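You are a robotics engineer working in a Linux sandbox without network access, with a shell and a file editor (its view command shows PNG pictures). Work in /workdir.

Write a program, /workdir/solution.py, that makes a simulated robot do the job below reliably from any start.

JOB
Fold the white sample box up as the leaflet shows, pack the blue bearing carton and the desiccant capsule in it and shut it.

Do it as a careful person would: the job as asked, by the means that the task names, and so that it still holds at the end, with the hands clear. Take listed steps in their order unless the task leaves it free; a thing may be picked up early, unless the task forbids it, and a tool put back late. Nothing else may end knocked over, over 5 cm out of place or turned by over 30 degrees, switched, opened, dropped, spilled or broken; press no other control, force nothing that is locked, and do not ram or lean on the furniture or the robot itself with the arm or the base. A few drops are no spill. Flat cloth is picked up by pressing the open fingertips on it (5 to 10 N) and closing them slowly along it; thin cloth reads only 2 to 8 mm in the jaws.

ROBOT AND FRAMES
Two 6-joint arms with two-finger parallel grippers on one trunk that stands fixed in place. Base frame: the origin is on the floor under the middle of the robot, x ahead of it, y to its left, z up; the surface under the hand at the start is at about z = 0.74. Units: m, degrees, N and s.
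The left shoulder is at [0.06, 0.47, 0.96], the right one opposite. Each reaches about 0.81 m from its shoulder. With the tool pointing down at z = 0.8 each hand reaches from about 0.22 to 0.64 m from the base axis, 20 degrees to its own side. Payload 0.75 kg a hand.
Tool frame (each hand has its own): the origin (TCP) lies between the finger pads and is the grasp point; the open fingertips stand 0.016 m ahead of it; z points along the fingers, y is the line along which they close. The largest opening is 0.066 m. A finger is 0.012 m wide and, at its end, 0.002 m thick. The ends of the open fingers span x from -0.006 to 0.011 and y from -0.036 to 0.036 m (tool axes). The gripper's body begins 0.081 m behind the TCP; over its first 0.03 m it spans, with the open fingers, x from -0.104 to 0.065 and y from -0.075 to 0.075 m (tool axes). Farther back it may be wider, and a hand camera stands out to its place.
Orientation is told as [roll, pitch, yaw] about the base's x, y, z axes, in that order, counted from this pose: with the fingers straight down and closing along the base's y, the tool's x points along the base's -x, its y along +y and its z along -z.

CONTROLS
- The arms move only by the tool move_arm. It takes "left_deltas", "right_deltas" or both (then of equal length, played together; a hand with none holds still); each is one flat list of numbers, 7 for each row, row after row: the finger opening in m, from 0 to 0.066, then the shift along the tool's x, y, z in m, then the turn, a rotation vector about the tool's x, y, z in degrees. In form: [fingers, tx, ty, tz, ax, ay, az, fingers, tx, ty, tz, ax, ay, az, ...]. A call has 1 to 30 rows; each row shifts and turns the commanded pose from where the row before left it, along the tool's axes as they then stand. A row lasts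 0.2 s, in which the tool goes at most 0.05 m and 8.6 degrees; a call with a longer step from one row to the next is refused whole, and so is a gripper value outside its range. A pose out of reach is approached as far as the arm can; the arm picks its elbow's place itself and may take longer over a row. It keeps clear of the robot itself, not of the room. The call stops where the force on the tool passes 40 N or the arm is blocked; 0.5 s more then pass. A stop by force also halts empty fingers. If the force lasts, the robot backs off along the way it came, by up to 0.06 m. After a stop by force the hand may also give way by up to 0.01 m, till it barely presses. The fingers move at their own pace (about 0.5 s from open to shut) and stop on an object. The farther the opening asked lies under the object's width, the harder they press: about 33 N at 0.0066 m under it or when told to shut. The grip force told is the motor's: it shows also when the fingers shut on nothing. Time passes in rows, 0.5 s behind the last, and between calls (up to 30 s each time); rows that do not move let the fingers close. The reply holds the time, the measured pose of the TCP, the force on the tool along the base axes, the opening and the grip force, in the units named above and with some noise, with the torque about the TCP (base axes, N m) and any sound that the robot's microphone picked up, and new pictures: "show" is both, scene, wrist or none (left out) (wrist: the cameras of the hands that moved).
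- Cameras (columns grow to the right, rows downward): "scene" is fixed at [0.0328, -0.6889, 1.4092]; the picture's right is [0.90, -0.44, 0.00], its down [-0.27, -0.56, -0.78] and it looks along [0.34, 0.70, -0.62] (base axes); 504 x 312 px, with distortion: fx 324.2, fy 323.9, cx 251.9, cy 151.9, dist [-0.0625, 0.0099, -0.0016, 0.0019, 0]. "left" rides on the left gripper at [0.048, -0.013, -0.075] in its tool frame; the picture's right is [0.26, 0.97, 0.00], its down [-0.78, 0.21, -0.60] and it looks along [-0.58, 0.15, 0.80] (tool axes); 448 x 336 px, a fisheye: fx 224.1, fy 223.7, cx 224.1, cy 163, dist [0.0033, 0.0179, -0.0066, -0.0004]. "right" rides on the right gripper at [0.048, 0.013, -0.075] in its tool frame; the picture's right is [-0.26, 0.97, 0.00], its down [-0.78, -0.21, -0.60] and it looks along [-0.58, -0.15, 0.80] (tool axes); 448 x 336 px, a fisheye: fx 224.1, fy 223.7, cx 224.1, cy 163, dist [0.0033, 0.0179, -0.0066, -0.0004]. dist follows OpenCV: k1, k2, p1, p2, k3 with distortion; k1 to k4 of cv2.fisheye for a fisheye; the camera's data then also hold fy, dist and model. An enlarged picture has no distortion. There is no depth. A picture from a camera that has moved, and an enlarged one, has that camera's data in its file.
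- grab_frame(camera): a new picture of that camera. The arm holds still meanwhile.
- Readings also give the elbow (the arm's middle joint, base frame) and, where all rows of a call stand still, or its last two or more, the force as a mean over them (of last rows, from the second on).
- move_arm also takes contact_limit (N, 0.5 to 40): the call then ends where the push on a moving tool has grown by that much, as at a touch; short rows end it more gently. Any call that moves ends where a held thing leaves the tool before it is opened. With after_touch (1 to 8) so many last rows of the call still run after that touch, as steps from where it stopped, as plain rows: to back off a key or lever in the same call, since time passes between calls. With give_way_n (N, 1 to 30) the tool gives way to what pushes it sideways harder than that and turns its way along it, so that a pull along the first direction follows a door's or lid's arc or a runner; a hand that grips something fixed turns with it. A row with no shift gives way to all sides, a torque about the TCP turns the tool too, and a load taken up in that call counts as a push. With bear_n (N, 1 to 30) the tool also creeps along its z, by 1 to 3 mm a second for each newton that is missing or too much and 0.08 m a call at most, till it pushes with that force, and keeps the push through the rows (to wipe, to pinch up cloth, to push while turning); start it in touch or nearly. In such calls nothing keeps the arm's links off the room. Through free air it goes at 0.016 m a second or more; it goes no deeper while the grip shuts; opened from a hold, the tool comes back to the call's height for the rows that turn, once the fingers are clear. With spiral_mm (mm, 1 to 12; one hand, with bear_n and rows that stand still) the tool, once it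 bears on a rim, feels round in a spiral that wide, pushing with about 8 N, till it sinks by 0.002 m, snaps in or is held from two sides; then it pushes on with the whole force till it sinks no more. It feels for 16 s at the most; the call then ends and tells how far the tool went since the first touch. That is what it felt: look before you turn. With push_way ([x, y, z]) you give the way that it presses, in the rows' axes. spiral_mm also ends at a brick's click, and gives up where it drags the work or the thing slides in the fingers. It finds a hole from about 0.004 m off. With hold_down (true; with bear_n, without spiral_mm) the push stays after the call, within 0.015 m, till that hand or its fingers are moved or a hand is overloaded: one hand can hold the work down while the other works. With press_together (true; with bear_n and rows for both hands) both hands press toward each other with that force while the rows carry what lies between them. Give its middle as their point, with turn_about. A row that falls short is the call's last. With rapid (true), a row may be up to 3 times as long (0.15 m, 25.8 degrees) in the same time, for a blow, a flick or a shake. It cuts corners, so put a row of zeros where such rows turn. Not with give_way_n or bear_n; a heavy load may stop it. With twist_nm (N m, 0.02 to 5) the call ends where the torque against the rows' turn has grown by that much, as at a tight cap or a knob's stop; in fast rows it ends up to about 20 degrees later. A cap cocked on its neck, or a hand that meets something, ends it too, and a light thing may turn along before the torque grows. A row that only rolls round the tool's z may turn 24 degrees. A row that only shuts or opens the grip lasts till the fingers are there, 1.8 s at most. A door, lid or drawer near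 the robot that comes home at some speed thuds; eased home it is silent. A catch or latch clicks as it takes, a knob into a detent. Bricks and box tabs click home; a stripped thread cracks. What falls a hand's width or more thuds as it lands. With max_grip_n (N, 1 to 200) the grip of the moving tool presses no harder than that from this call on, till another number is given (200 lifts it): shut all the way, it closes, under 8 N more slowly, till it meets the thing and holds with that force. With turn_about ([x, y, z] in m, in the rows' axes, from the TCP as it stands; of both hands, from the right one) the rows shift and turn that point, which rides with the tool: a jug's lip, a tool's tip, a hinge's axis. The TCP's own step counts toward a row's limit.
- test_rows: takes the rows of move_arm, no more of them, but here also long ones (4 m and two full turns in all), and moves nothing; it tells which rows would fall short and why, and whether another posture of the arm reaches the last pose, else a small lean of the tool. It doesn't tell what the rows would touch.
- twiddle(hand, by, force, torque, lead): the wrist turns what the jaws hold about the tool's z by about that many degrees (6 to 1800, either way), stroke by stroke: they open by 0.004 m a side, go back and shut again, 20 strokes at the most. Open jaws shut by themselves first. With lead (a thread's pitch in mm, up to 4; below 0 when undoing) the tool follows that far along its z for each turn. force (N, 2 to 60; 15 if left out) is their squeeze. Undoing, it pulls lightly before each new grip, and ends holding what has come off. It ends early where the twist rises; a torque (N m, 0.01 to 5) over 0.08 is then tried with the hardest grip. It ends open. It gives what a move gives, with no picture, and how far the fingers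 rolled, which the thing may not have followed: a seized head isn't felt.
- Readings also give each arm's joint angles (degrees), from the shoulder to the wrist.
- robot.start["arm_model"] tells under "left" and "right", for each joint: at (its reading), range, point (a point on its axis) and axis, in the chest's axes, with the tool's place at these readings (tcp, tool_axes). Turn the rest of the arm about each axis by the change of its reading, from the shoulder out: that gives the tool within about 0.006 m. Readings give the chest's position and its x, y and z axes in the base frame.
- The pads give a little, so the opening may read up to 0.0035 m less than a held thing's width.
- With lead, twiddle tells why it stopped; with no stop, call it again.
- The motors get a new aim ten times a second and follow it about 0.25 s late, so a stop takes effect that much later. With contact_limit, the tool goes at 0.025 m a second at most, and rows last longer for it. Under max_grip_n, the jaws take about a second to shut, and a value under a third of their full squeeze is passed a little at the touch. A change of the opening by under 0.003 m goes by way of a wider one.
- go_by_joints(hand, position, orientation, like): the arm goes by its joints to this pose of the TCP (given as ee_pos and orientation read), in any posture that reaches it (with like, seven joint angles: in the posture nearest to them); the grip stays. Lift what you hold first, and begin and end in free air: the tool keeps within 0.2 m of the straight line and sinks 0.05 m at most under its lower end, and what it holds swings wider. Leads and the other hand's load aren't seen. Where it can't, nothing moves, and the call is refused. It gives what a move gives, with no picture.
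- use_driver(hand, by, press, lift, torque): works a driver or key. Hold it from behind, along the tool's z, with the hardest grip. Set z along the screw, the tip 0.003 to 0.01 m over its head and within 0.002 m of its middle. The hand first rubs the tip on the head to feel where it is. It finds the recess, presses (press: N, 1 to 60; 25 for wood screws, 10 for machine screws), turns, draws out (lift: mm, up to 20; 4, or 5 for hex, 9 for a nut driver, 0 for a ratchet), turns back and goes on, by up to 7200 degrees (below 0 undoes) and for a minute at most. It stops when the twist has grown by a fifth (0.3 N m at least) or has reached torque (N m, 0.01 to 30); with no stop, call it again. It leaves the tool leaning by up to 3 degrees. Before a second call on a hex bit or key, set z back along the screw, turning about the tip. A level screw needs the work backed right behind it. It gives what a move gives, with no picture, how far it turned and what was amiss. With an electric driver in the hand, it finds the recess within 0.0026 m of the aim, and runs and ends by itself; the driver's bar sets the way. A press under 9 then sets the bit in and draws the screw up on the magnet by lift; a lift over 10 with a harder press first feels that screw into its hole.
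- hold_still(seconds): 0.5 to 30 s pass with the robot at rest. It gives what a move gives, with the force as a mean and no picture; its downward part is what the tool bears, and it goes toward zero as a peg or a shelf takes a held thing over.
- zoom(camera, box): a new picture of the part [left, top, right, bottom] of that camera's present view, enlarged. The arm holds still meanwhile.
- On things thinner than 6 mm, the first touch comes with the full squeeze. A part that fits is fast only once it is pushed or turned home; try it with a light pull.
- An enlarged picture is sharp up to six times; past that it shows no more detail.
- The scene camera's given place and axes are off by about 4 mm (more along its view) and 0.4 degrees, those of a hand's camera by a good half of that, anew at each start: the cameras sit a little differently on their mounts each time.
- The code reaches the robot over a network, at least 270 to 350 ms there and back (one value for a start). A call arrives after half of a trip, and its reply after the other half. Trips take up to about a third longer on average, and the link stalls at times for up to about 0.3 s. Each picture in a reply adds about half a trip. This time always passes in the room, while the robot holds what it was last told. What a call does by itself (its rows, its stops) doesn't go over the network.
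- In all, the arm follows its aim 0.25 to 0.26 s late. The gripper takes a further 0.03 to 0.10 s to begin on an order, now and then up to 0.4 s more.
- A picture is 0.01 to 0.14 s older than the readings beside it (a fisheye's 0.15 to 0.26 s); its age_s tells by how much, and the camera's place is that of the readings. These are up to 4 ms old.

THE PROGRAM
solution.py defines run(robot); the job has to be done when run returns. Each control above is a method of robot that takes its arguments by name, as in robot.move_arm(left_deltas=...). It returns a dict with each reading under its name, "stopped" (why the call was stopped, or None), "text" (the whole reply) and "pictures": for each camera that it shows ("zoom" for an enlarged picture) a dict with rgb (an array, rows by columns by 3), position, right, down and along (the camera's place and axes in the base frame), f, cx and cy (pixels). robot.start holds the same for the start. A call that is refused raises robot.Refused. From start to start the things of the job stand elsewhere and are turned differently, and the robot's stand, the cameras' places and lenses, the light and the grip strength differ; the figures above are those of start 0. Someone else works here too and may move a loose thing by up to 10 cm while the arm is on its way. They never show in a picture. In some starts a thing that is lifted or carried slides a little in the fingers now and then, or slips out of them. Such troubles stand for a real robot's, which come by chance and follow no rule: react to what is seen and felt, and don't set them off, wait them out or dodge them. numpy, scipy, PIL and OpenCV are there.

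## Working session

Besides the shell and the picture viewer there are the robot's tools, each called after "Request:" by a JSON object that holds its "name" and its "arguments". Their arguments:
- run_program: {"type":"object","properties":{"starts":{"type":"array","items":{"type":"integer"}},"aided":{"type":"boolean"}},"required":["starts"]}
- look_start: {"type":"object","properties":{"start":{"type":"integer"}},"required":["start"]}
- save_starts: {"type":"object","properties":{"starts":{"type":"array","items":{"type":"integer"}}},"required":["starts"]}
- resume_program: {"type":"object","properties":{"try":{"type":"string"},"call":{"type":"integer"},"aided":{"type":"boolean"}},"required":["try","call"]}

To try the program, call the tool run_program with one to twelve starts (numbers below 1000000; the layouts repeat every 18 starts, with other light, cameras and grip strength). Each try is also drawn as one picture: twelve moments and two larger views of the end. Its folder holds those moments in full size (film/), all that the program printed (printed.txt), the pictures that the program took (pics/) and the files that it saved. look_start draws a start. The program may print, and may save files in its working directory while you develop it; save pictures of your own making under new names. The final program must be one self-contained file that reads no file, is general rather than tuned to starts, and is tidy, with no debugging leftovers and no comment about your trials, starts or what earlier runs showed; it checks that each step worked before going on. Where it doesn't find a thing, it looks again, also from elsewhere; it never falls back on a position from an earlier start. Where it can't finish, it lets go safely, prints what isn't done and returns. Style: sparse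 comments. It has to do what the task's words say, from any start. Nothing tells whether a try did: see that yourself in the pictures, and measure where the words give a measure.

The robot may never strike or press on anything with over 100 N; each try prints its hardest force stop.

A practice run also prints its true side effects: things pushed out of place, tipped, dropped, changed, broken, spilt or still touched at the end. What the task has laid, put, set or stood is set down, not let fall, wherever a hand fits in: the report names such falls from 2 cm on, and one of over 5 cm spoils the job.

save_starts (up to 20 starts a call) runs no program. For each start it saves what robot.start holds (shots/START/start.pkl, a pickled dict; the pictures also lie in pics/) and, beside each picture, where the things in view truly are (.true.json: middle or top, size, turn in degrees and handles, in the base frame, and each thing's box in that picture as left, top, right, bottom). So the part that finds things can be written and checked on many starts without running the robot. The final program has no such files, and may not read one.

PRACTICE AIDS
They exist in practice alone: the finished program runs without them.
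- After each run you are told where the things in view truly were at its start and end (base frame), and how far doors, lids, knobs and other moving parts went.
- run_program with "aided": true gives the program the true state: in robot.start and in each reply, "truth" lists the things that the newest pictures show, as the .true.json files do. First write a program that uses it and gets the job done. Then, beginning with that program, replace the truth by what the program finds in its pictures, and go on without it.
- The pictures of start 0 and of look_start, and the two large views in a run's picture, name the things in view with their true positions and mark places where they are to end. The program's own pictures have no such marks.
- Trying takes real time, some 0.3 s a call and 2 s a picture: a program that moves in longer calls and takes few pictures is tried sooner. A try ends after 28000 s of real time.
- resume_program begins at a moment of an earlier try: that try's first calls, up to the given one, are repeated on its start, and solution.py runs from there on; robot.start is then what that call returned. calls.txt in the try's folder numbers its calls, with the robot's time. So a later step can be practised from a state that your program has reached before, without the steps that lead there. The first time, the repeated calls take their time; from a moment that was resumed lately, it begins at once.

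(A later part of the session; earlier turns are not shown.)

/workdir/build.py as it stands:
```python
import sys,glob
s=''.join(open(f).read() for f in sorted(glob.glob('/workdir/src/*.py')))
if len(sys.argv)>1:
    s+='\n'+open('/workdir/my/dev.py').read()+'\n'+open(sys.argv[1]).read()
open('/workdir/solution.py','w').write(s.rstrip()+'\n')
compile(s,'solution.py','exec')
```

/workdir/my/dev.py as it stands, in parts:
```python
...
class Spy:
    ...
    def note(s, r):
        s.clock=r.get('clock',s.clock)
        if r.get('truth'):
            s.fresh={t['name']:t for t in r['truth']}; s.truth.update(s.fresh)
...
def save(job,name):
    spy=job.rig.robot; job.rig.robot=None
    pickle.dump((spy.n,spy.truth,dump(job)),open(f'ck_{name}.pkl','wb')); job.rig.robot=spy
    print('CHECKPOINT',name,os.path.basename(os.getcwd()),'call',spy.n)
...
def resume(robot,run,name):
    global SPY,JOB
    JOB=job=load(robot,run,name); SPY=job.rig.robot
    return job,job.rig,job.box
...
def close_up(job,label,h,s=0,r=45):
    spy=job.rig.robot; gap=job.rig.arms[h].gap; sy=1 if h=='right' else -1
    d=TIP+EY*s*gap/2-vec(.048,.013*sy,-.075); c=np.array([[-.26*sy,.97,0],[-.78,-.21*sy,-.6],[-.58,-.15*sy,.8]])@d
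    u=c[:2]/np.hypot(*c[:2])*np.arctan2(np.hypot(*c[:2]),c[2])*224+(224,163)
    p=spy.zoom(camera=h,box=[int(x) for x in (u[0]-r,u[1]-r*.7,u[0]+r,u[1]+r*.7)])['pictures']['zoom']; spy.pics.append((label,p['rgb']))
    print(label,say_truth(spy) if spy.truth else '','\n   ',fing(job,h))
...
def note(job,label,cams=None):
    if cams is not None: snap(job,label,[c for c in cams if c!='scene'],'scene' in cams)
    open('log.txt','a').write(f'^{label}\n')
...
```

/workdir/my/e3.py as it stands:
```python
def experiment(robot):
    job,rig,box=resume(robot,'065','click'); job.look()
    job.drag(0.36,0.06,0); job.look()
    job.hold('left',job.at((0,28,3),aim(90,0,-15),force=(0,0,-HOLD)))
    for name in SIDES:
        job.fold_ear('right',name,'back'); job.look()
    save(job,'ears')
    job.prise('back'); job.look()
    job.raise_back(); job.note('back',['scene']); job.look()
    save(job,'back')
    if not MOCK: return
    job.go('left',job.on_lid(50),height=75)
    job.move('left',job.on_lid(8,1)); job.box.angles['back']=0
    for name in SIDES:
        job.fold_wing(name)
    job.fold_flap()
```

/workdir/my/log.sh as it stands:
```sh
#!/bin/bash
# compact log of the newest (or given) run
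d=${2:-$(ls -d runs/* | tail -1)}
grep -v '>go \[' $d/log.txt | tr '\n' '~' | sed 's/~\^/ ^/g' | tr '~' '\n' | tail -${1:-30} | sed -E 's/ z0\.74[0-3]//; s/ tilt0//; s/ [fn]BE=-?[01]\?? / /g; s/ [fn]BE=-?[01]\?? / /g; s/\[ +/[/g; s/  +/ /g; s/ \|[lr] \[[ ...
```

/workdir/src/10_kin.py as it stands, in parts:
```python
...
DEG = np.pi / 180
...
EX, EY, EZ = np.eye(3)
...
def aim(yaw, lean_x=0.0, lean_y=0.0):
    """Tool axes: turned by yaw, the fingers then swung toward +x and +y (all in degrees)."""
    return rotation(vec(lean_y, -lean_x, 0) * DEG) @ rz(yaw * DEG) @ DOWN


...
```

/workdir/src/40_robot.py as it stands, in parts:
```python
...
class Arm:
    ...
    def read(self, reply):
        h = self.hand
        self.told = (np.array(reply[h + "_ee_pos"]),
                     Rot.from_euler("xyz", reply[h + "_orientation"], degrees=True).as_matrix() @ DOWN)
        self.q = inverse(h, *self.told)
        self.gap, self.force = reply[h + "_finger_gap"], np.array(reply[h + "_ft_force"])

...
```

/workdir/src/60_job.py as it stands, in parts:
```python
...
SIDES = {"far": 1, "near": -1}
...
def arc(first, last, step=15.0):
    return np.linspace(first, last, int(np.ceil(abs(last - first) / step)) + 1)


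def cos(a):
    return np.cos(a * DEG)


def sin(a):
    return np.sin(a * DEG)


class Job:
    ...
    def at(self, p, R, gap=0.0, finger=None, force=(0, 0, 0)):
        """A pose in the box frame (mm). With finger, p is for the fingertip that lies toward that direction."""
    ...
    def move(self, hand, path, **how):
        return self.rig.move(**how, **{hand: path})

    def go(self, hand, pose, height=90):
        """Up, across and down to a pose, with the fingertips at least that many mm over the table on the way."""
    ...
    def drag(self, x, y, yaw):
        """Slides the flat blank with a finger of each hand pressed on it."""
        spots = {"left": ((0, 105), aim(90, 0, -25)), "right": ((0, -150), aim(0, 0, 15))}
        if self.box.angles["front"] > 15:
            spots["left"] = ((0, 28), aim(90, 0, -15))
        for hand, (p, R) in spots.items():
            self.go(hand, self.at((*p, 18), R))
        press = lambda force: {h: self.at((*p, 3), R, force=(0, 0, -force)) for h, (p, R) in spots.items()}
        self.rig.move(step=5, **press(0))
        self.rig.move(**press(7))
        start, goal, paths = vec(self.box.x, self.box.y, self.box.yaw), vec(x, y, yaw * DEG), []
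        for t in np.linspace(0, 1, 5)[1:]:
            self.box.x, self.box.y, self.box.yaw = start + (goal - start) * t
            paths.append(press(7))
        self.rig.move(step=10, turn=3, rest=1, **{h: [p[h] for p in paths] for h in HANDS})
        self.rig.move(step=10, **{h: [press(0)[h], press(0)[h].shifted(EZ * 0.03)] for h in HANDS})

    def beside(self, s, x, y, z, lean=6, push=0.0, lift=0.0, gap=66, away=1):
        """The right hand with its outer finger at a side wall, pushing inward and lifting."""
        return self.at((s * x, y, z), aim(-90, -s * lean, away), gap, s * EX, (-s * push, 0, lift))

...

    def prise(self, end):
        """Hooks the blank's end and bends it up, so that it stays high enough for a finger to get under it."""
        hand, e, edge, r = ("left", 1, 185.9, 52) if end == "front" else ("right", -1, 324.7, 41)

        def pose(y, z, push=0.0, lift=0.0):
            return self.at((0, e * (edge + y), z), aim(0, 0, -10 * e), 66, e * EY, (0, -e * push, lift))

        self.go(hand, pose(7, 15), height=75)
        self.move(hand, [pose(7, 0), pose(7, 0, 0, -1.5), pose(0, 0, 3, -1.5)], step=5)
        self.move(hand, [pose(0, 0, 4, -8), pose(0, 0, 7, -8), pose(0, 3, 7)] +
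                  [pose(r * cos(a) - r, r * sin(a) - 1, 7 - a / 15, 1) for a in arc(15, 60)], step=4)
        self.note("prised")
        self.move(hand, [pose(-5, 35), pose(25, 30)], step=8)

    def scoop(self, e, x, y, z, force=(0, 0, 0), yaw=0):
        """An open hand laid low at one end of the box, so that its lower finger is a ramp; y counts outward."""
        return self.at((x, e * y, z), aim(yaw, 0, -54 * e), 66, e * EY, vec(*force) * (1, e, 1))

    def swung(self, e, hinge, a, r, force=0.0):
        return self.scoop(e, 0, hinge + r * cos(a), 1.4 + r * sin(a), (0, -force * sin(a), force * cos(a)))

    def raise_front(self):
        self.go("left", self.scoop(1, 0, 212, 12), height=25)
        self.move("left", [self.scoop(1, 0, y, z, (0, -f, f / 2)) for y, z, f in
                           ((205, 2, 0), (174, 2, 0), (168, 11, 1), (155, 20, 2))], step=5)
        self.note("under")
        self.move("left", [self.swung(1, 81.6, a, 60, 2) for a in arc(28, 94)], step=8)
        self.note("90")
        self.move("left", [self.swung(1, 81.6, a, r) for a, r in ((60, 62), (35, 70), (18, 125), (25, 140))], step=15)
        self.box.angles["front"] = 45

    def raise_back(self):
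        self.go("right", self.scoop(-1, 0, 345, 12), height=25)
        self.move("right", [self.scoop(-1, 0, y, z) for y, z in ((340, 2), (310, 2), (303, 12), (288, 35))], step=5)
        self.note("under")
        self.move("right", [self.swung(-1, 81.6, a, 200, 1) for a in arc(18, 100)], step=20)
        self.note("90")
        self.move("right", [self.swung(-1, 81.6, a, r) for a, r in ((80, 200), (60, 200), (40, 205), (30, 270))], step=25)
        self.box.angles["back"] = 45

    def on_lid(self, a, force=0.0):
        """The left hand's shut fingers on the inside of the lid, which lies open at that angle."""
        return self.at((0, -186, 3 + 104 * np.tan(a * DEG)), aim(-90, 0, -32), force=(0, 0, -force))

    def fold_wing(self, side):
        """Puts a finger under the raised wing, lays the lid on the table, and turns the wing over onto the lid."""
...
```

Request:
{"name": "resume_program", "arguments": {"try": "065_start3", "call": 166, "aided": true}}

```text
start 3: the program ran to its end; ended at 375 s after 5 calls; force stops 1, the hardest at 40 N; side effects: none; picture: runs/066_start3/film.png
truly, at the start (base frame, m): white sample box middle [0.365, -0.04, 0.741], turned -171.0 degrees; blue bearing carton middle [0.42, 0.308, 0.75], turned -102.0 degrees; white sample box inside top [0.365, -0.042, 0.743], turned -171.0 degrees; desiccant capsule middle [0.245, 0.352, 0.75], turned 86.0 degrees; white sample box right side middle [0.265, -0.056, 0.741], turned to -0.0 degrees (shut 90.0, open 0.0); white sample box front wall middle [0.347, 0.065, 0.741], turned to -0.0 degrees (shut 90.0, open 0.0); white sample box left side middle [0.464, -0.023, 0.741], turned to -0.0 degrees (shut 90.0, open 0.0); white sample box wall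 top middle [0.343, 0.092, 0.741], turned to -0.0 degrees (shut 90.0, open 0.0); white sample box back wall middle [0.382, -0.145, 0.741], turned to -0.0 degrees (shut 90.0, open 0.0); white sample box right front ear middle [0.247, 0.05, 0.741], turned to -0.0 degrees (shut 90.0, open 0.0); white sample box right back ear middle [0.282, -0.161, 0.741], turned to 0.0 degrees (shut 90.0, open 0.0); white sample box inner wall middle [0.338, 0.12, 0.741], turned to 0.0 degrees (shut 90.0, open 0.0); white sample box left front ear middle [0.447, 0.083, 0.741], turned to -0.0 degrees (shut 90.0, open 0.0); white sample box left back ear middle [0.482, -0.128, 0.741], turned to 0.0 degrees (shut 90.0, open 0.0); white sample box lid middle [0.399, -0.244, 0.741], turned to 0.0 degrees (shut 90.0, open 0.0); white sample box right lid wing middle [0.309, -0.262, 0.741], turned to 0.0 degrees (shut 90.0, open 0.0)
truly, at the end (base frame, m): white sample box middle [0.351, -0.067, 0.742], turned 179.0 degrees; blue bearing carton middle [0.42, 0.308, 0.75], turned -102.0 degrees; white sample box inside top [0.35, -0.068, 0.743], turned 179.0 degrees; desiccant capsule middle [0.245, 0.352, 0.75], turned 86.0 degrees; white sample box inner wall middle [0.352, 0.008, 0.766], turned to 89.1 degrees (shut 90.0, open 0.0); white sample box front wall middle [0.352, 0.015, 0.766], turned to 89.4 degrees (shut 90.0, open 0.0); white sample box wall top middle [0.352, 0.012, 0.791], turned to 90.0 degrees (shut 90.0, open 0.0); white sample box back wall middle [0.348, -0.173, 0.742], turned to -1.0 degrees (shut 90.0, open 0.0); white sample box lid middle [0.346, -0.274, 0.741], turned to 0.8 degrees (shut 90.0, open 0.0); white sample box left front ear middle [0.4, 0.011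, 0.766], turned to 89.6 degrees (shut 90.0, open 0.0); white sample box right side middle [0.274, -0.065, 0.767], turned to 89.2 degrees (shut 90.0, open 0.0); white sample box left side middle [0.427, -0.068, 0.767], turned to 89.2 degrees (shut 90.0, open 0.0); white sample box left back ear middle [0.439, -0.171, 0.767], turned to -29.1 degrees (shut 90.0, open 0.0); white sample box left lid wing middle [0.437, -0.279, 0.742], turned to 0.3 degrees (shut 90.0, open 0.0); white sample box right back ear middle [0.256, -0.166, 0.767], turned to -34.3 degrees (shut 90.0, open 0.0); white sample box right lid wing middle [0.255, -0.275, 0.742], turned to 1.1 degrees (shut 90.0, open 0.0)
truly, parts that move: white sample box right side turns from 90 (shut) to 0 (open) degrees: -0 at the start, -0 to 89.2 on the way, 89.2 at the end; white sample box front wall turns from 90 (shut) to 0 (open) degrees: -0 at the start, -0 to 89.7 on the way, 89.4 at the end; white sample box left side turns from 90 (shut) to 0 (open) degrees: -0 at the start, -0 to 89.2 on the way, 89.2 at the end; white sample box wall top turns from 90 (shut) to 0 (open) degrees: -0 at the start, -0 to 90 on the way, 90 at the end; white sample box back wall turns from 90 (shut) to 0 (open) degrees: -0 at the start, -1 to 0.3 on the way, -1 at the end; white sample box right front ear turns from 90 (shut) to 0 (open) degrees: -0 at the start, -0 to 89.7 on the way, 89.6 at the end; white sample box right back ear turns from 90 (shut) to 0 (open) degrees: 0 at the start, -34.3 to 0 on the way, -34.3 at the end; white sample box inner wall turns from 90 (shut) to 0 (open) degrees: 0 at the start, 0 to 104.4 on the way, 89.1 at the end
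play:591 < move:576 < drag:684 < experiment:1049 < run:997 Trouble('stopped in row 3 (right hand): the force on the tool passed its limit at 40 N (the readings are from after the stop); the commanded pose is now the measured one')
```

```bash
cd /workdir && my/log.sh 30 | sed -E 's/ F=(89|90) T=(89|90) I=(89|90)//; s/ [fn]FE=(89|90)\??//g'
```

```text
drag [169] .351 -0.071 -1.7 far=89 fBE=-29 near=89 nBE=-34 nW=1? |l*[-2 32 5] e[-2 4 2] g0 F[-9 13 8] |r*[-2 -151 3] e[-2 -1 0] g0 F[-0 -0 9] 
drag [170] .351 -0.071 -1.7 far=89 fBE=-29 near=89 nBE=-34 nW=1? |l*[-2 31 4] e[-2 3 1] g0 F[-7 10 14] |r*[-2 -151 3] e[-2 -1 -0] g0 F[-3 -2 20] 
drag [171] .351 -0.067 -1.1 B=-1 far=89 fBE=-29 near=89 nBE=-34 nW=1? |l*[-6 -91 8] e[-6 -119 5] g0 F[-8 14 3] |r*[-4 -272 5] e[-4 -122 2] g0 F[1 2 2] stopped in row 3 (right hand): the force
```

```bash
cd /workdir && python3 - <<'EOF'
s=open('src/60_job.py').read()
s=s.replace('''        if self.box.angles["front"] > 15:
            spots["left"] = ((0, 28), aim(90, 0, -15))
''','')
a=s.index('    def beside(self')
s=s[:a]+'''    def pull(self, x, y, yaw):
        """Slides the box by its rolled front wall."""
        def pose(z, gap):
            return self.at((0, 78.2, z), aim(0), gap)

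        self.go("left", pose(62, 36), height=70)
        self.move("left", [pose(22, 36), pose(22, 0)], step=12, rest=1)
        self.box.x, self.box.y, self.box.yaw = x, y, yaw * DEG
        self.move("left", pose(23, 0), step=12, turn=3, rest=1)
        self.move("left", [pose(23, 30), pose(66, 30)], step=12)

'''+s[a:]
open('src/60_job.py','w').write(s)
s=open('my/e3.py').read()
s=s.replace("job.drag(0.36,0.06,0)","job.go('right',job.at((0,-150,110),aim(0))); job.pull(0.36,0.06,0)")
open('my/e3.py','w').write(s)
EOF
python3 build.py my/e3.py; cat > my/l2.sh <<'EOF'
#!/bin/bash
my/log.sh ${1:-30} $2 | sed -E 's/ F=(88|89|90) T=(88|89|90) I=(88|89|90|91)//; s/ [fn]FE=(89|90)\??//g; s/ (far|near)=(88|89|90)\??//g'
EOF
chmod +x my/l2.sh
```

```text
(no output)
```

Request:
{"name": "resume_program", "arguments": {"try": "065_start3", "call": 166, "aided": true}}

```text
start 3: the program ran to its end; ended at 441 s after 22 calls; force stops 0; side effects: sample box is still touched; picture: runs/067_start3/film.png
truly, at the start (base frame, m): white sample box middle [0.365, -0.04, 0.741], turned -171.0 degrees; blue bearing carton middle [0.42, 0.308, 0.75], turned -102.0 degrees; white sample box inside top [0.365, -0.042, 0.743], turned -171.0 degrees; desiccant capsule middle [0.245, 0.352, 0.75], turned 86.0 degrees; white sample box right side middle [0.265, -0.056, 0.741], turned to -0.0 degrees (shut 90.0, open 0.0); white sample box front wall middle [0.347, 0.065, 0.741], turned to -0.0 degrees (shut 90.0, open 0.0); white sample box left side middle [0.464, -0.023, 0.741], turned to -0.0 degrees (shut 90.0, open 0.0); white sample box wall top middle [0.343, 0.092, 0.741], turned to -0.0 degrees (shut 90.0, open 0.0); white sample box back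 wall middle [0.382, -0.145, 0.741], turned to -0.0 degrees (shut 90.0, open 0.0); white sample box right front ear middle [0.247, 0.05, 0.741], turned to -0.0 degrees (shut 90.0, open 0.0); white sample box right back ear middle [0.282, -0.161, 0.741], turned to 0.0 degrees (shut 90.0, open 0.0); white sample box inner wall middle [0.338, 0.12, 0.741], turned to 0.0 degrees (shut 90.0, open 0.0); white sample box left front ear middle [0.447, 0.083, 0.741], turned to -0.0 degrees (shut 90.0, open 0.0); white sample box left back ear middle [0.482, -0.128, 0.741], turned to 0.0 degrees (shut 90.0, open 0.0); white sample box lid middle [0.399, -0.244, 0.741], turned to 0.0 degrees (shut 90.0, open 0.0); white sample box right lid wing middle [0.309, -0.262, 0.741], turned to 0.0 degrees (shut 90.0, open 0.0)
truly, at the end (base frame, m): white sample box middle [0.359, 0.062, 0.741], turned -178.0 degrees; blue bearing carton middle [0.42, 0.308, 0.75], turned -102.0 degrees; white sample box inside top [0.359, 0.06, 0.743], turned -178.0 degrees; desiccant capsule middle [0.245, 0.352, 0.75], turned 86.0 degrees; white sample box inner wall middle [0.357, 0.137, 0.766], turned to 90.4 degrees (shut 90.0, open 0.0); white sample box front wall middle [0.357, 0.144, 0.766], turned to 89.4 degrees (shut 90.0, open 0.0); white sample box wall top middle [0.357, 0.141, 0.791], turned to 88.8 degrees (shut 90.0, open 0.0); white sample box right front ear middle [0.309, 0.139, 0.766], turned to 89.6 degrees (shut 90.0, open 0.0); white sample box right side middle [0.282, 0.06, 0.766], turned to 89.1 degrees (shut 90.0, open 0.0); white sample box left side middle [0.436, 0.064, 0.766], turned to 89.1 degrees (shut 90.0, open 0.0); white sample box right back ear middle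 [0.312, -0.017, 0.766], turned to 90.1 degrees (shut 90.0, open 0.0); white sample box left back ear middle [0.411, -0.015, 0.766], turned to 88.9 degrees (shut 90.0, open 0.0); white sample box back wall middle [0.362, -0.044, 0.741], turned to 0.1 degrees (shut 90.0, open 0.0); white sample box lid flap middle [0.368, -0.241, 0.746], turned to 13.3 degrees (shut 90.0, open 0.0); white sample box lid middle [0.365, -0.145, 0.742], turned to -0.1 degrees (shut 90.0, open 0.0); white sample box right lid wing middle [0.275, -0.151, 0.742], turned to 1.1 degrees (shut 90.0, open 0.0)
truly, parts that move: white sample box right side turns from 90 (shut) to 0 (open) degrees: -0 at the start, -0 to 89.2 on the way, 89.1 at the end; white sample box front wall turns from 90 (shut) to 0 (open) degrees: -0 at the start, -0 to 89.6 on the way, 89.4 at the end; white sample box left side turns from 90 (shut) to 0 (open) degrees: -0 at the start, -0 to 89.2 on the way, 89.1 at the end; white sample box wall top turns from 90 (shut) to 0 (open) degrees: -0 at the start, -0 to 90.2 on the way, 88.8 at the end; white sample box back wall turns from 90 (shut) to 0 (open) degrees: -0 at the start, -0 to 0.3 on the way, 0.1 at the end; white sample box right front ear turns from 90 (shut) to 0 (open) degrees: -0 at the start, -0 to 89.6 on the way, 89.6 at the end; white sample box right back ear turns from 90 (shut) to 0 (open) degrees: 0 at the start, -34.3 to 171.8 on the way, 90.1 at the end; white sample box inner wall turns from 90 (shut) to 0 (open) degrees: 0 at the start, 0 to 90.4 on the way, 90.4 at the end
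CHECKPOINT ears 067_start3 call 179
CHECKPOINT back 067_start3 call 188
```

```bash
cd /workdir && my/l2.sh 30
```

```text
go [167] .350 -0.070 -1.7 fBE=-29 nBE=-34 nW=1 |r*[1 -152 111] e[1 -2 1] g0 F[8 6 -4] 
pull [169] .350 -0.072 -1.7 fBE=-29 nBE=-34 nW=1 |l*[-0 78 23] e[-0 -0 1] g9 F[-1 2 6] 
pull [170] .355 0.056 -0.6 fBE=-29 nBE=-34? nW=1 |l*[-1 79 23] e[-1 0 0] g9 F[9 -10 -6] 
pull [171] .355 0.056 -0.6 fBE=-29 nBE=-34? nW=1 |l*[-3 80 66] e[-3 2 0] g30 F[0 0 -8] 
hold [173] .355 0.056 -0.6 fBE=-29 nBE=-34 nW=1 |l*[-1 29 4] e[-1 1 1] g0 F[3 -4 20] 
fold_ear [175] .355 0.056 -0.6 fBE=171 nBE=-34 nW=1 |r*[43 -45 25] e[4 -1 -3] g40 F[-11 -11 3] ^ear over
fold_ear [176] .355 0.056 -0.6 fBE=89 nBE=-34 nW=1 |r*[29 -105 79] e[1 -0 -6] g40 F[2 1 -7] 
fold_ear [178] .355 0.057 -0.6 fBE=89 nBE=172 nW=1 |r*[-41 -43 25] e[-2 0 -3] g40 F[-3 -7 3] ^ear over
fold_ear [179] .355 0.057 -0.6 fBE=89 nBE=90 nW=1 |r*[-30 -105 82] e[-2 -0 -3] g40 F[-1 1 -8] 
prise [181] .355 0.057 -0.6 fBE=89 nBE=90 nW=1 |r*[1 -296 6] e[1 -3 0] g66 F[-8 -12 14] 
prise [182] .356 0.060 -0.5 L=8 fBE=89 nBE=90 nW=1 |r*[4 -285 38] e[4 -14 -2] g66 F[-2 -16 -8] ^prised
prise [183] .356 0.060 0.0 fBE=89 nBE=90 nW=1 |r*[0 -314 36] e[0 3 1] g66 F[10 6 -6] 
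raise_back [185] .359 0.062 1.7 Fl=13 fBE=89 nBE=90 nW=1 |r*[2 -269 64] e[2 0 3] g66 F[1 1 -9] ^under
raise_back [186] .359 0.062 1.7 Fl=13? fBE=89 nBE=90 nW=1 |r*[-5 -27 224] e[-5 1 -1] g66 F[-7 -9 1] ^90
raise_back [187] .359 0.062 1.7 Fl=13 fBE=89 nBE=90 nW=1 |r*[-1 -295 164] e[-1 1 1] g66 F[9 3 -5] ^back
```

```bash
cd /workdir && python3 - <<'EOF'
s=open('src/60_job.py').read()
a=s.index('    def prise(self, end):'); b=s.index('    def scoop(self')
s=s[:a]+'''    def hook(self, hand, e, edge, r, push, top):
        """Lifts an end of the blank off the table by friction on its cut edge, round an arc of radius r."""
        def pose(y, z, push=0.0, lift=0.0):
            return self.at((0, e * (edge + y), z), aim(0, 0, -10 * e), 66, e * EY, (0, -e * push, lift))

        self.go(hand, pose(7, 15), height=75)
        self.move(hand, [pose(7, 0), pose(7, 0, 0, -1.5), pose(0, 0, 3, -1.5)], step=5)
        self.move(hand, [pose(0, 0, 4, -1 - push), pose(0, 0, push, -1 - push), pose(0, 3, push)] +
                  [pose(r * cos(a) - r, r * sin(a) - 1, push * (1 - a / 105), 50 / r) for a in arc(top / 4, top, top / 4)], step=4)
        self.note("prised")

    def prise_front(self):
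        self.hook("left", 1, 185.9, 52, 7, 60)
        self.move("left", [self.at((0, y, z), aim(0, 0, -10), 66, EY) for y, z in ((181, 35), (211, 30))], step=8)

'''+s[b:]
a=s.index('    def raise_back(self):'); b=s.index('        self.note("90")',a)
s=s[:a]+'''    def raise_back(self):
        self.hook("right", -1, 324.7, 243, 4.5, 16)
        self.move("right", self.swung(-1, 81.6, 20, 212), step=8, turn=5)
        self.note("under")
        self.move("right", [self.swung(-1, 81.6, a, 200, 1) for a in arc(30, 100)], step=20)
'''+s[b:]
open('src/60_job.py','w').write(s)
EOF
cat > my/e3.py <<'EOF'
def experiment(robot):
    job,rig,box=resume(robot,'067','ears'); job.look()
    job.raise_back(); job.note('back',['scene']); job.look()
    save(job,'back')
    if job.box.angles['back']<20: return
    job.go('left',job.on_lid(40),height=75)
    job.move('left',job.on_lid(8,1)); job.note('lid',['scene']); job.look(); job.box.angles['back']=0
    for name in SIDES:
        job.fold_wing(name); job.note(name,['scene']); job.look()
    save(job,'wings')
EOF
python3 build.py my/e3.py; LIM=5 LX=.6 python3 my/mock.py 3
```

```text
CHECKPOINT back mock call 185
  !  box=-4(l:root+ b:lid)
  ! fold_wing:847 joint=3(left q2)
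  ! fold_wing:847 joint=3(left q2)
CHECKPOINT wings mock call 200
clock 75
```

Request:
{"name": "resume_program", "arguments": {"try": "067_start3", "call": 179, "aided": true}}

```text
start 3: the program ran to its end; ended at 435 s after 7 calls; force stops 0; side effects: sample box is still touched; picture: runs/068_start3/film.png
truly, at the start (base frame, m): white sample box middle [0.365, -0.04, 0.741], turned -171.0 degrees; blue bearing carton middle [0.42, 0.308, 0.75], turned -102.0 degrees; white sample box inside top [0.365, -0.042, 0.743], turned -171.0 degrees; desiccant capsule middle [0.245, 0.352, 0.75], turned 86.0 degrees; white sample box right side middle [0.265, -0.056, 0.741], turned to -0.0 degrees (shut 90.0, open 0.0); white sample box front wall middle [0.347, 0.065, 0.741], turned to -0.0 degrees (shut 90.0, open 0.0); white sample box left side middle [0.464, -0.023, 0.741], turned to -0.0 degrees (shut 90.0, open 0.0); white sample box wall top middle [0.343, 0.092, 0.741], turned to -0.0 degrees (shut 90.0, open 0.0); white sample box back wall middle [0.382, -0.145, 0.741], turned to -0.0 degrees (shut 90.0, open 0.0); white sample box right front ear middle [0.247, 0.05, 0.741], turned to -0.0 degrees (shut 90.0, open 0.0); white sample box right back ear middle [0.282, -0.161, 0.741], turned to 0.0 degrees (shut 90.0, open 0.0); white sample box inner wall middle [0.338, 0.12, 0.741], turned to 0.0 degrees (shut 90.0, open 0.0); white sample box left front ear middle [0.447, 0.083, 0.741], turned to -0.0 degrees (shut 90.0, open 0.0); white sample box left back ear middle [0.482, -0.128, 0.741], turned to 0.0 degrees (shut 90.0, open 0.0); white sample box lid middle [0.399, -0.244, 0.741], turned to 0.0 degrees (shut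 90.0, open 0.0); white sample box right lid wing middle [0.309, -0.262, 0.741], turned to 0.0 degrees (shut 90.0, open 0.0)
truly, at the end (base frame, m): white sample box middle [0.356, 0.058, 0.741], turned 180.0 degrees; blue bearing carton middle [0.42, 0.308, 0.75], turned -102.0 degrees; white sample box inside top [0.356, 0.057, 0.743], turned 180.0 degrees; desiccant capsule middle [0.245, 0.352, 0.75], turned 86.0 degrees; white sample box inner wall middle [0.356, 0.133, 0.766], turned to 90.4 degrees (shut 90.0, open 0.0); white sample box front wall middle [0.356, 0.14, 0.766], turned to 89.4 degrees (shut 90.0, open 0.0); white sample box wall top middle [0.356, 0.137, 0.791], turned to 88.8 degrees (shut 90.0, open 0.0); white sample box right front ear middle [0.309, 0.137, 0.766], turned to 89.6 degrees (shut 90.0, open 0.0); white sample box right side middle [0.279, 0.059, 0.766], turned to 89.2 degrees (shut 90.0, open 0.0); white sample box left side middle [0.433, 0.058, 0.766], turned to 89.2 degrees (shut 90.0, open 0.0); white sample box right back ear middle [0.306, -0.02, 0.766], turned to 90.1 degrees (shut 90.0, open 0.0); white sample box left back ear middle [0.405, -0.021, 0.766], turned to 89.0 degrees (shut 90.0, open 0.0); white sample box back wall middle [0.355, -0.048, 0.741], turned to 0.0 degrees (shut 90.0, open 0.0); white sample box lid flap middle [0.354, -0.245, 0.748], turned to 15.0 degrees (shut 90.0, open 0.0); white sample box lid middle [0.355, -0.149, 0.742], turned to 0.5 degrees (shut 90.0, open 0.0); white sample box right lid wing middle [0.264, -0.152, 0.743], turned to 1.1 degrees (shut 90.0, open 0.0)
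truly, parts that move: white sample box right side turns from 90 (shut) to 0 (open) degrees: -0 at the start, -0 to 89.2 on the way, 89.2 at the end; white sample box front wall turns from 90 (shut) to 0 (open) degrees: -0 at the start, -0 to 89.6 on the way, 89.4 at the end; white sample box left side turns from 90 (shut) to 0 (open) degrees: -0 at the start, -0 to 89.2 on the way, 89.2 at the end; white sample box wall top turns from 90 (shut) to 0 (open) degrees: -0 at the start, -0 to 90.2 on the way, 88.8 at the end; white sample box back wall turns from 90 (shut) to 0 (open) degrees: -0 at the start, -0 to 0.3 on the way, 0 at the end; white sample box right front ear turns from 90 (shut) to 0 (open) degrees: -0 at the start, -0 to 89.6 on the way, 89.6 at the end; white sample box right back ear turns from 90 (shut) to 0 (open) degrees: 0 at the start, -34.3 to 171.8 on the way, 90.1 at the end; white sample box inner wall turns from 90 (shut) to 0 (open) degrees: 0 at the start, 0 to 90.4 on the way, 90.4 at the end
CHECKPOINT back 068_start3 call 186
```

```bash
cd /workdir && my/l2.sh 30 | sed -E 's/ [fn]BE=(88|89|90)\??//g'
```

```text
raise_back>hook [181] .355 0.057 -0.6 nW=1 |r*[1 -295 6] e[1 -3 0] g66 F[-7 -13 14] 
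raise_back>hook [182] .355 0.058 -0.6 L=12 Fl=3 nW=1 |r*[1 -280 75] e[1 3 3] g66 F[1 -6 -6] ^prised
raise_back [183] .356 0.058 -0.5 Fl=15 nW=1 |r*[-1 -259 101] e[-1 3 1] g66 F[1 1 4] ^under
raise_back [184] .356 0.058 -0.5 Fl=15? nW=1 |r*[-5 -27 224] e[-5 1 -1] g66 F[-7 -8 1] ^90
raise_back [185] .356 0.058 -0.5 Fl=15 nW=1 |r*[-1 -295 165] e[-1 1 2] g66 F[9 3 -6] ^back
```

```bash
cd /workdir && ls runs/068_start3 runs/068_start3/film; cat runs/068_start3/calls.txt | tail -9 | cut -c1-200; cat runs/068_start3/log.txt | cut -c1-330
```

```text
runs/068_start3:
calls.txt
ck_back.pkl
film
film.png
log.txt
pics
printed.txt
sheet.png
solution.py
text.txt

runs/068_start3/film:
00_363s.png
01_363s.png
02_384s.png
03_384s.png
04_384s.png
05_409s.png
06_409s.png
07_431s.png
08_431s.png
09_431s.png
10_435s.png
11_435s.png
178 408.9 s move_arm
179 411.8 s move_arm
180 416.2 s move_arm
181 418.2 s move_arm
182 423.8 s move_arm
183 426.6 s move_arm
184 430.8 s move_arm
185 434.2 s move_arm
186 434.5 s zoom
hook>go [180|416s] box 0.355 0.057 z0.741 -0.6 tilt0 F=89 T=89 I=90 far=89 fFE=90? fBE=89 near=89 nFE=90 nBE=90 nW=1 |l [-1 28 4] e[-1 1 1] g0 F[-1 -0 21] |r*[ -1 -298  18] e[-1 1 -3] g66 F[1 2 4] 
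raise_back>hook [181|418s] box 0.355 0.057 z0.741 -0.6 tilt0 F=89 T=89 I=90 far=89 fFE=90? fBE=89 near=89 nFE=90 nBE=90 nW=1 |l [-1 28 4] e[-1 1 1] g0 F[ 1 -1 20] |r*[  1 -295  6] e[ 1 -3 0] g66 F[ -7 -13 14] 
raise_back>hook [182|424s] box 0.355 0.058 z0.741 -0.6 tilt0 F=89 T=89 I=90 L=12 Fl=3 far=89 fFE=90? fBE=89 near=89 nFE=90 nBE=90 nW=1 |l [-1 30 4] e[-1 3 1] g0 F[ 1 0 23] |r*[  1 -280  75] e[1 3 3] g66 F[ 1 -6 -6] 
^prised
raise_back [183|427s] box 0.356 0.058 z0.741 -0.5 tilt0 F=89 T=89 I=90 Fl=15 far=89 fFE=90? fBE=89 near=89 nFE=90 nBE=90 nW=1 |l [-1 30 4] e[-1 3 1] g0 F[ 1 1 23] |r*[ -1 -259 101] e[-1 3 1] g66 F[1 1 4] 
^under
raise_back [184|431s] box 0.356 0.058 z0.741 -0.5 tilt0 F=89 T=89 I=90 Fl=15? far=89 fFE=90? fBE=89 near=89 nFE=90 nBE=90 nW=1 |l [-1 30 4] e[-1 3 1] g0 F[ 0 1 22] |r*[ -5 -27 224] e[-5 1 -1] g66 F[-7 -8 1] 
^90
raise_back [185|434s] box 0.356 0.058 z0.741 -0.5 tilt0 F=89 T=89 I=90 Fl=15 far=89 fFE=90? fBE=89 near=89 nFE=90 nBE=90 nW=1 |l [-1 30 4] e[-1 3 1] g0 F[ 0 -0 23] |r*[ -1 -295 165] e[-1 1 2] g66 F[ 9 3 -6] 
^back
```

View /workdir/runs/068_start3/film.png

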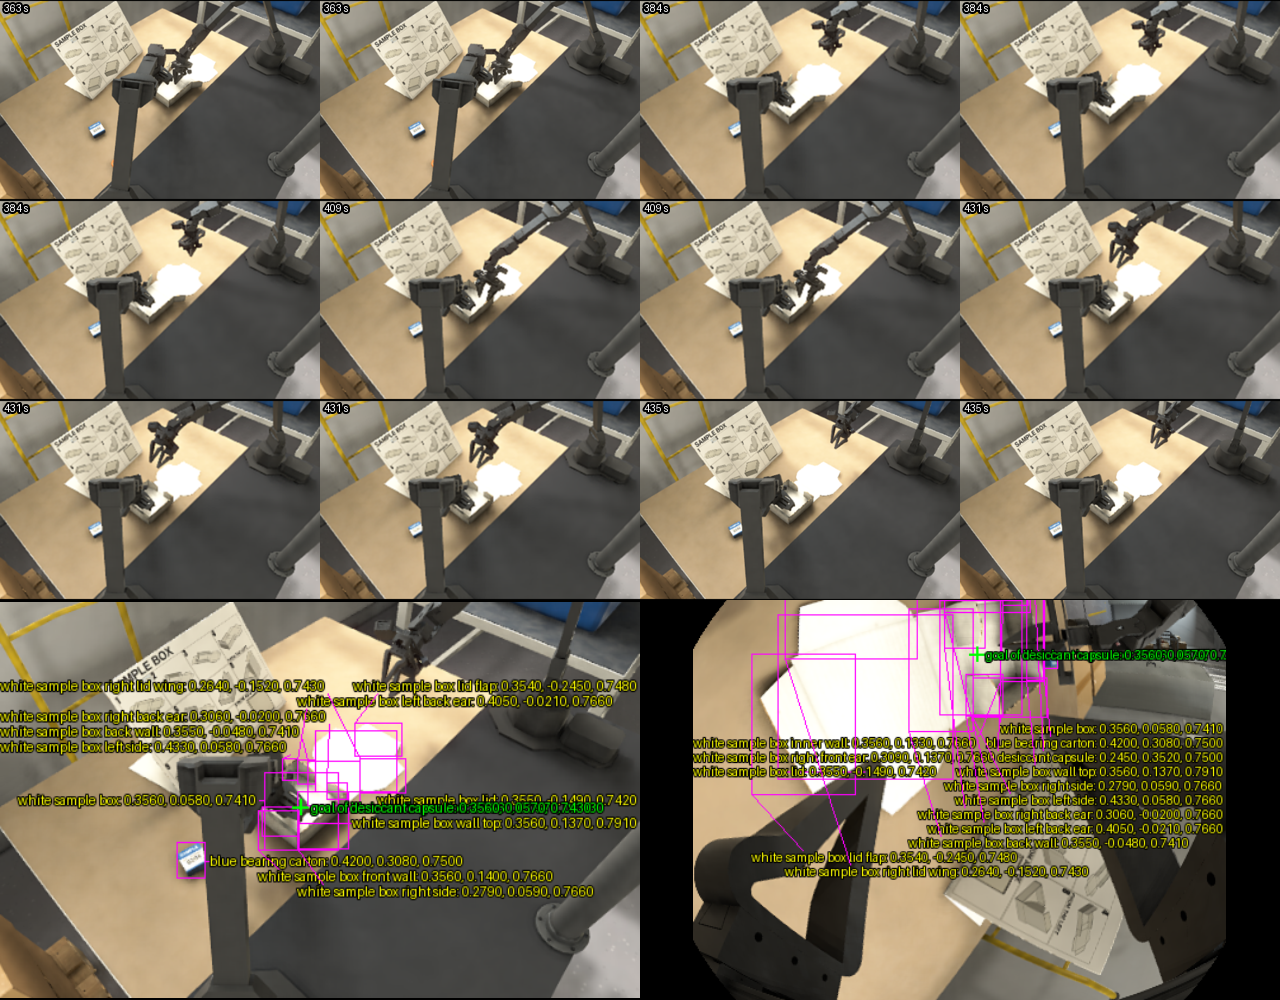

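```bash
cd /workdir && cat > my/e3.py <<'EOF'
def experiment(robot):
    job,rig,box=resume(robot,'067','ears'); job.look()
    e,edge,r,push=-1,324.7,200,4.5
    def pose(y, z, push=0.0, lift=0.0,lean=10):
        return job.at((0, e * (edge + y), z), aim(0, 0, -lean * e), 66, e * EY, (0, -e * push, lift))
    job.go('right', pose(7, 15), height=75)
    job.move('right', [pose(7, 0), pose(7, 0, 0, -1.5), pose(0, 0, 3, -1.5)], step=5)
    job.move('right', [pose(0, 0, 4, -1 - push), pose(0, 0, push, -1 - push), pose(0, 3, push)],step=4)
    for a in (4,8,12,16,20,25,30):
        job.move('right',pose(r * cos(a) - r, r * sin(a) - 2, push,0.3,10+a),step=4,turn=3); close_up(job,f'{a}','right',-1,80)
EOF
python3 build.py my/e3.py
```

```text
(no output)
```

Request:
{"name": "resume_program", "arguments": {"try": "067_start3", "call": 179, "aided": true}}

```text
start 3: the program ran to its end; ended at 435 s after 17 calls; force stops 0; side effects: sample box is still touched; sample box flap is still touched; picture: runs/069_start3/film.png
truly, at the start (base frame, m): white sample box middle [0.365, -0.04, 0.741], turned -171.0 degrees; blue bearing carton middle [0.42, 0.308, 0.75], turned -102.0 degrees; white sample box inside top [0.365, -0.042, 0.743], turned -171.0 degrees; desiccant capsule middle [0.245, 0.352, 0.75], turned 86.0 degrees; white sample box right side middle [0.265, -0.056, 0.741], turned to -0.0 degrees (shut 90.0, open 0.0); white sample box front wall middle [0.347, 0.065, 0.741], turned to -0.0 degrees (shut 90.0, open 0.0); white sample box left side middle [0.464, -0.023, 0.741], turned to -0.0 degrees (shut 90.0, open 0.0); white sample box wall top middle [0.343, 0.092, 0.741], turned to -0.0 degrees (shut 90.0, open 0.0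); white sample box back wall middle [0.382, -0.145, 0.741], turned to -0.0 degrees (shut 90.0, open 0.0); white sample box right front ear middle [0.247, 0.05, 0.741], turned to -0.0 degrees (shut 90.0, open 0.0); white sample box right back ear middle [0.282, -0.161, 0.741], turned to 0.0 degrees (shut 90.0, open 0.0); white sample box inner wall middle [0.338, 0.12, 0.741], turned to 0.0 degrees (shut 90.0, open 0.0); white sample box left front ear middle [0.447, 0.083, 0.741], turned to -0.0 degrees (shut 90.0, open 0.0); white sample box left back ear middle [0.482, -0.128, 0.741], turned to 0.0 degrees (shut 90.0, open 0.0); white sample box lid middle [0.399, -0.244, 0.741], turned to 0.0 degrees (shut 90.0, open 0.0); white sample box right lid wing middle [0.309, -0.262, 0.741], turned to 0.0 degrees (shut 90.0, open 0.0)
truly, at the end (base frame, m): white sample box middle [0.355, 0.058, 0.741], turned 179.0 degrees; blue bearing carton middle [0.42, 0.308, 0.75], turned -102.0 degrees; white sample box inside top [0.355, 0.057, 0.743], turned 179.0 degrees; desiccant capsule middle [0.245, 0.352, 0.75], turned 86.0 degrees; white sample box inner wall middle [0.356, 0.133, 0.766], turned to 90.4 degrees (shut 90.0, open 0.0); white sample box lid flap middle [0.351, -0.219, 0.833], turned to 8.3 degrees (shut 90.0, open 0.0); white sample box front wall middle [0.356, 0.14, 0.766], turned to 89.4 degrees (shut 90.0, open 0.0); white sample box wall top middle [0.356, 0.137, 0.791], turned to 88.8 degrees (shut 90.0, open 0.0); white sample box right front ear middle [0.309, 0.138, 0.766], turned to 89.6 degrees (shut 90.0, open 0.0); white sample box right side middle [0.278, 0.06, 0.766], turned to 89.2 degrees (shut 90.0, open 0.0); white sample box left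 side middle [0.432, 0.057, 0.766], turned to 89.2 degrees (shut 90.0, open 0.0); white sample box right back ear middle [0.305, -0.019, 0.766], turned to 90.1 degrees (shut 90.0, open 0.0); white sample box left back ear middle [0.403, -0.021, 0.766], turned to 89.0 degrees (shut 90.0, open 0.0); white sample box lid middle [0.352, -0.138, 0.781], turned to 30.9 degrees (shut 90.0, open 0.0); white sample box back wall middle [0.354, -0.048, 0.741], turned to 0.1 degrees (shut 90.0, open 0.0); white sample box left lid wing middle [0.443, -0.142, 0.783], turned to 0.3 degrees (shut 90.0, open 0.0)
truly, parts that move: white sample box right side turns from 90 (shut) to 0 (open) degrees: -0 at the start, -0 to 89.2 on the way, 89.2 at the end; white sample box front wall turns from 90 (shut) to 0 (open) degrees: -0 at the start, -0 to 89.4 on the way, 89.4 at the end; white sample box left side turns from 90 (shut) to 0 (open) degrees: -0 at the start, -0 to 89.2 on the way, 89.2 at the end; white sample box wall top turns from 90 (shut) to 0 (open) degrees: -0 at the start, -0 to 88.8 on the way, 88.8 at the end; white sample box back wall turns from 90 (shut) to 0 (open) degrees: -0 at the start, -0 to 2.4 on the way, 0.1 at the end; white sample box right front ear turns from 90 (shut) to 0 (open) degrees: -0 at the start, -0 to 89.6 on the way, 89.6 at the end; white sample box right back ear turns from 90 (shut) to 0 (open) degrees: 0 at the start, 0 to 90.1 on the way, 90.1 at the end; white sample box inner wall turns from 90 (shut) to 0 (open) degrees: 0 at the start, 0 to 90.4 on the way, 90.4 at the end
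4 [184|422s] box 0.355 0.057 z0.741 -0.6 tilt0 F=89 T=89 I=90 B=1 L=2 far=89 fFE=90? fBE=89 near=89 nFE=90 nBE=90 nW=1 
    r+[   1.3 -258.4   28.5] -[   0.6 -322.    11.7] lean[ 0.2 14.8] g65.8 F[11. -3. -7.]
8 [186|424s] box 0.355 0.058 z0.741 -0.6 tilt0 F=89 T=89 I=90 B=2 L=5 far=89 fFE=90? fBE=89 near=89 nFE=90 nBE=90 nW=1 
    r+[   1.  -258.4   46.9] -[   0.3 -320.6   25.6] lean[-0.  18.9] g65.8 F[ 9. -4. -7.]
12 [188|426s] box 0.355 0.058 z0.741 -0.6 tilt0 F=89 T=89 I=90 B=2 L=9 Fl=2 far=89 fFE=90? fBE=89 near=89 nFE=90 nBE=90 nW=1 
    r+[   1.3 -257.5   66.4] -[   0.3 -318.1   40.8] lean[-0.1 22.9] g65.8 F[ 8. -5. -6.]
16 [190|428s] box 0.355 0.058 z0.741 -0.6 tilt0 F=89 T=89 I=90 B=2 L=13 Fl=6 far=89 fFE=90? fBE=89 near=89 nFE=90 nBE=90 nW=1 
    r+[   1.6 -255.7   86.3] -[   0.6 -314.2   56.1] lean[ 0.1 27.3] g65.8 F[ 9. -5. -5.]
20 [192|430s] box 0.355 0.058 z0.741 -0.6 tilt0 F=89 T=89 I=90 B=2 L=16 Fl=8 far=89 fFE=90? fBE=89 near=89 nFE=90 nBE=90 nW=1 
    r+[   1.5 -253.1  104.7] -[   0.7 -309.3   70.5] lean[ 0.3 31.3] g65.8 F[10. -5. -3.]
25 [194|433s] box 0.355 0.058 z0.741 -0.6 tilt0 F=89 T=89 I=90 L=25 Fl=8 far=89 fFE=90? fBE=89 near=89 nFE=90 nBE=90 nW=1 
    r+[   1.3 -247.7  128.3] -[   0.7 -300.5   89. ] lean[ 0.7 36.6] g65.8 F[ 8. -4. -3.]
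30 [196|435s] box 0.355 0.058 z0.741 -0.6 tilt0 F=89 T=89 I=90 L=31 Fl=8 far=89 fFE=90? fBE=89 near=89 nFE=90 nBE=90 nW=1 
    r+[   1.2 -241.9  150.3] -[   0.9 -290.8  106.3] lean[ 0.7 41.9] g65.8 F[ 8. -3. -1.]
```

View /workdir/my/sheet.png

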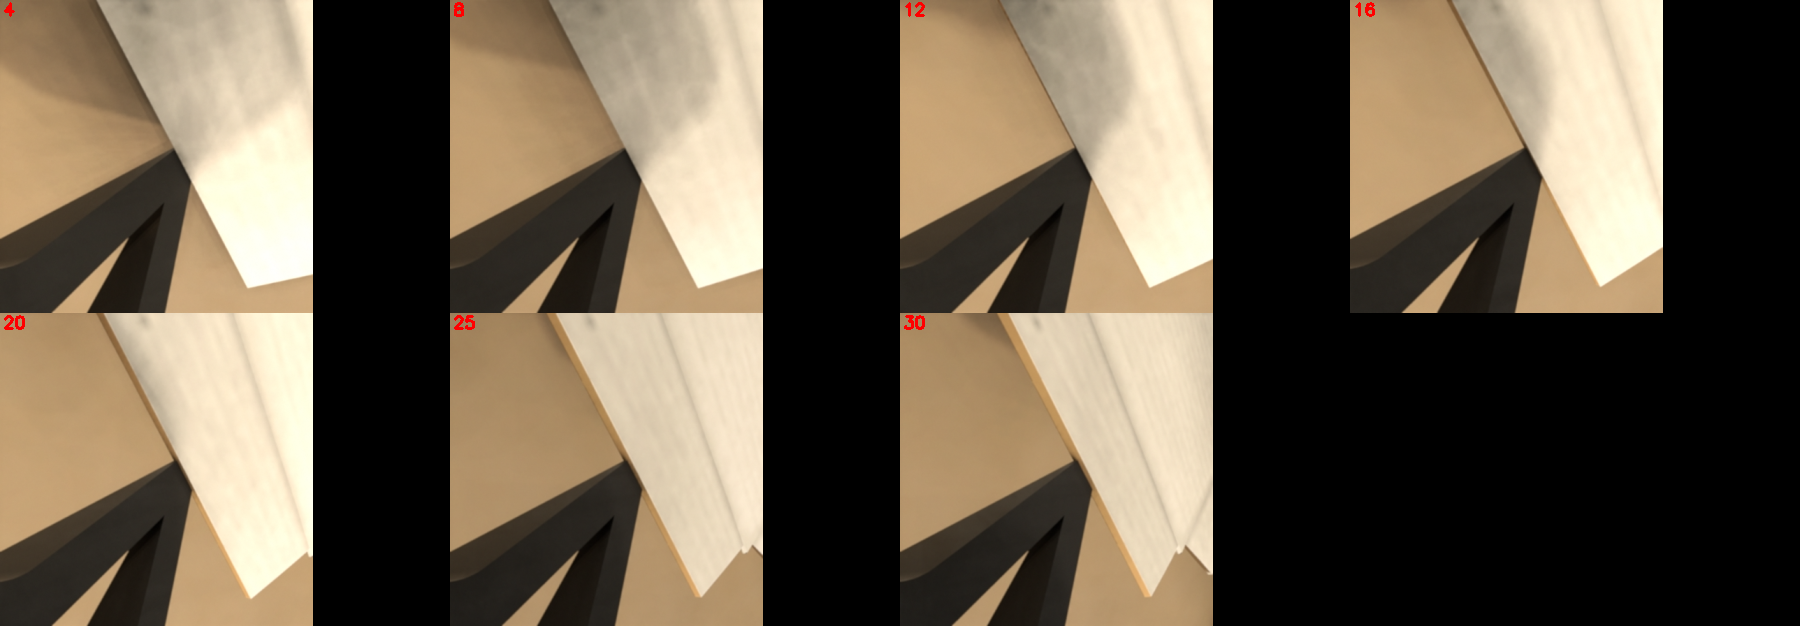

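```bash
cd /workdir && python3 - <<'EOF'
s=open('src/60_job.py').read()
a=s.index('    def hook(self'); b=s.index('    def scoop(self')
s=s[:a]+'''    def prise(self, end):
        """Lifts an end of the blank by friction on its cut edge, till it stays high enough for a finger to get under."""
        hand, e, edge, r, push, top, tilt = (("left", 1, 185.9, 52, 7, 60, 0) if end == "front" else
                                             ("right", -1, 324.7, 200, 4.5, 38, 1))

        def pose(y, z, push=0.0, lift=0.0, a=0):
            return self.at((0, e * (edge + y), z), aim(0, 0, -e * (10 + a * tilt)), 66, e * EY, (0, -e * push, lift))

        self.go(hand, pose(7, 15), height=75)
        self.move(hand, [pose(7, 0), pose(7, 0, 0, -1.5), pose(0, 0, 3, -1.5)], step=5)
        lifting = [pose(r * cos(a) - r, r * sin(a) - 1.5, push * (1 - a / 105), 50 / r, a) for a in arc(top / 4, top, top / 4)]
        self.move(hand, [pose(0, 0, 4, -1 - push), pose(0, 0, push, -1 - push), pose(0, 3, push)] + lifting, step=4, turn=3)
        self.note("prised")
        self.move(hand, [pose(r * cos(a) - r + out, r * sin(a), a=top) for a, out in ((top * 0.65, 5), (top * 0.55, 35))], step=8)

'''+s[b:]
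a=s.index('    def raise_back(self):'); b=s.index('        self.note("90")',a)
s=s[:a]+'''    def raise_back(self):
        self.go("right", self.scoop(-1, 0, 350, 12), height=25)
        self.move("right", [self.scoop(-1, 0, 300, 12), self.swung(-1, 81.6, 15, 205)], step=12)
        self.note("under")
        self.move("right", [self.swung(-1, 81.6, a, 200, 1) for a in arc(30, 105)], step=20)
'''+s[b:]
open('src/60_job.py','w').write(s)
EOF
cat > my/e3.py <<'EOF'
def experiment(robot):
    job,rig,box=resume(robot,'067','ears'); job.look()
    job.prise('back'); job.look()
    job.raise_back(); job.note('back',['scene']); job.look()
    save(job,'back')
    if job.box.angles['back']<20: return
    job.go('left',job.on_lid(40),height=75)
    job.move('left',job.on_lid(8,1)); job.note('lid',['scene']); job.look(); job.box.angles['back']=0
    for name in SIDES:
        job.fold_wing(name); job.note(name,['scene']); job.look()
    save(job,'wings')
EOF
python3 build.py my/e3.py; LIM=5 LX=.6 python3 my/mock.py 3
```

```text
CHECKPOINT back mock call 188
  !  box=-4(l:root+ b:lid)
  ! fold_wing:847 joint=3(left q2)
  ! fold_wing:847 joint=3(left q2)
CHECKPOINT wings mock call 203
clock 85
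```

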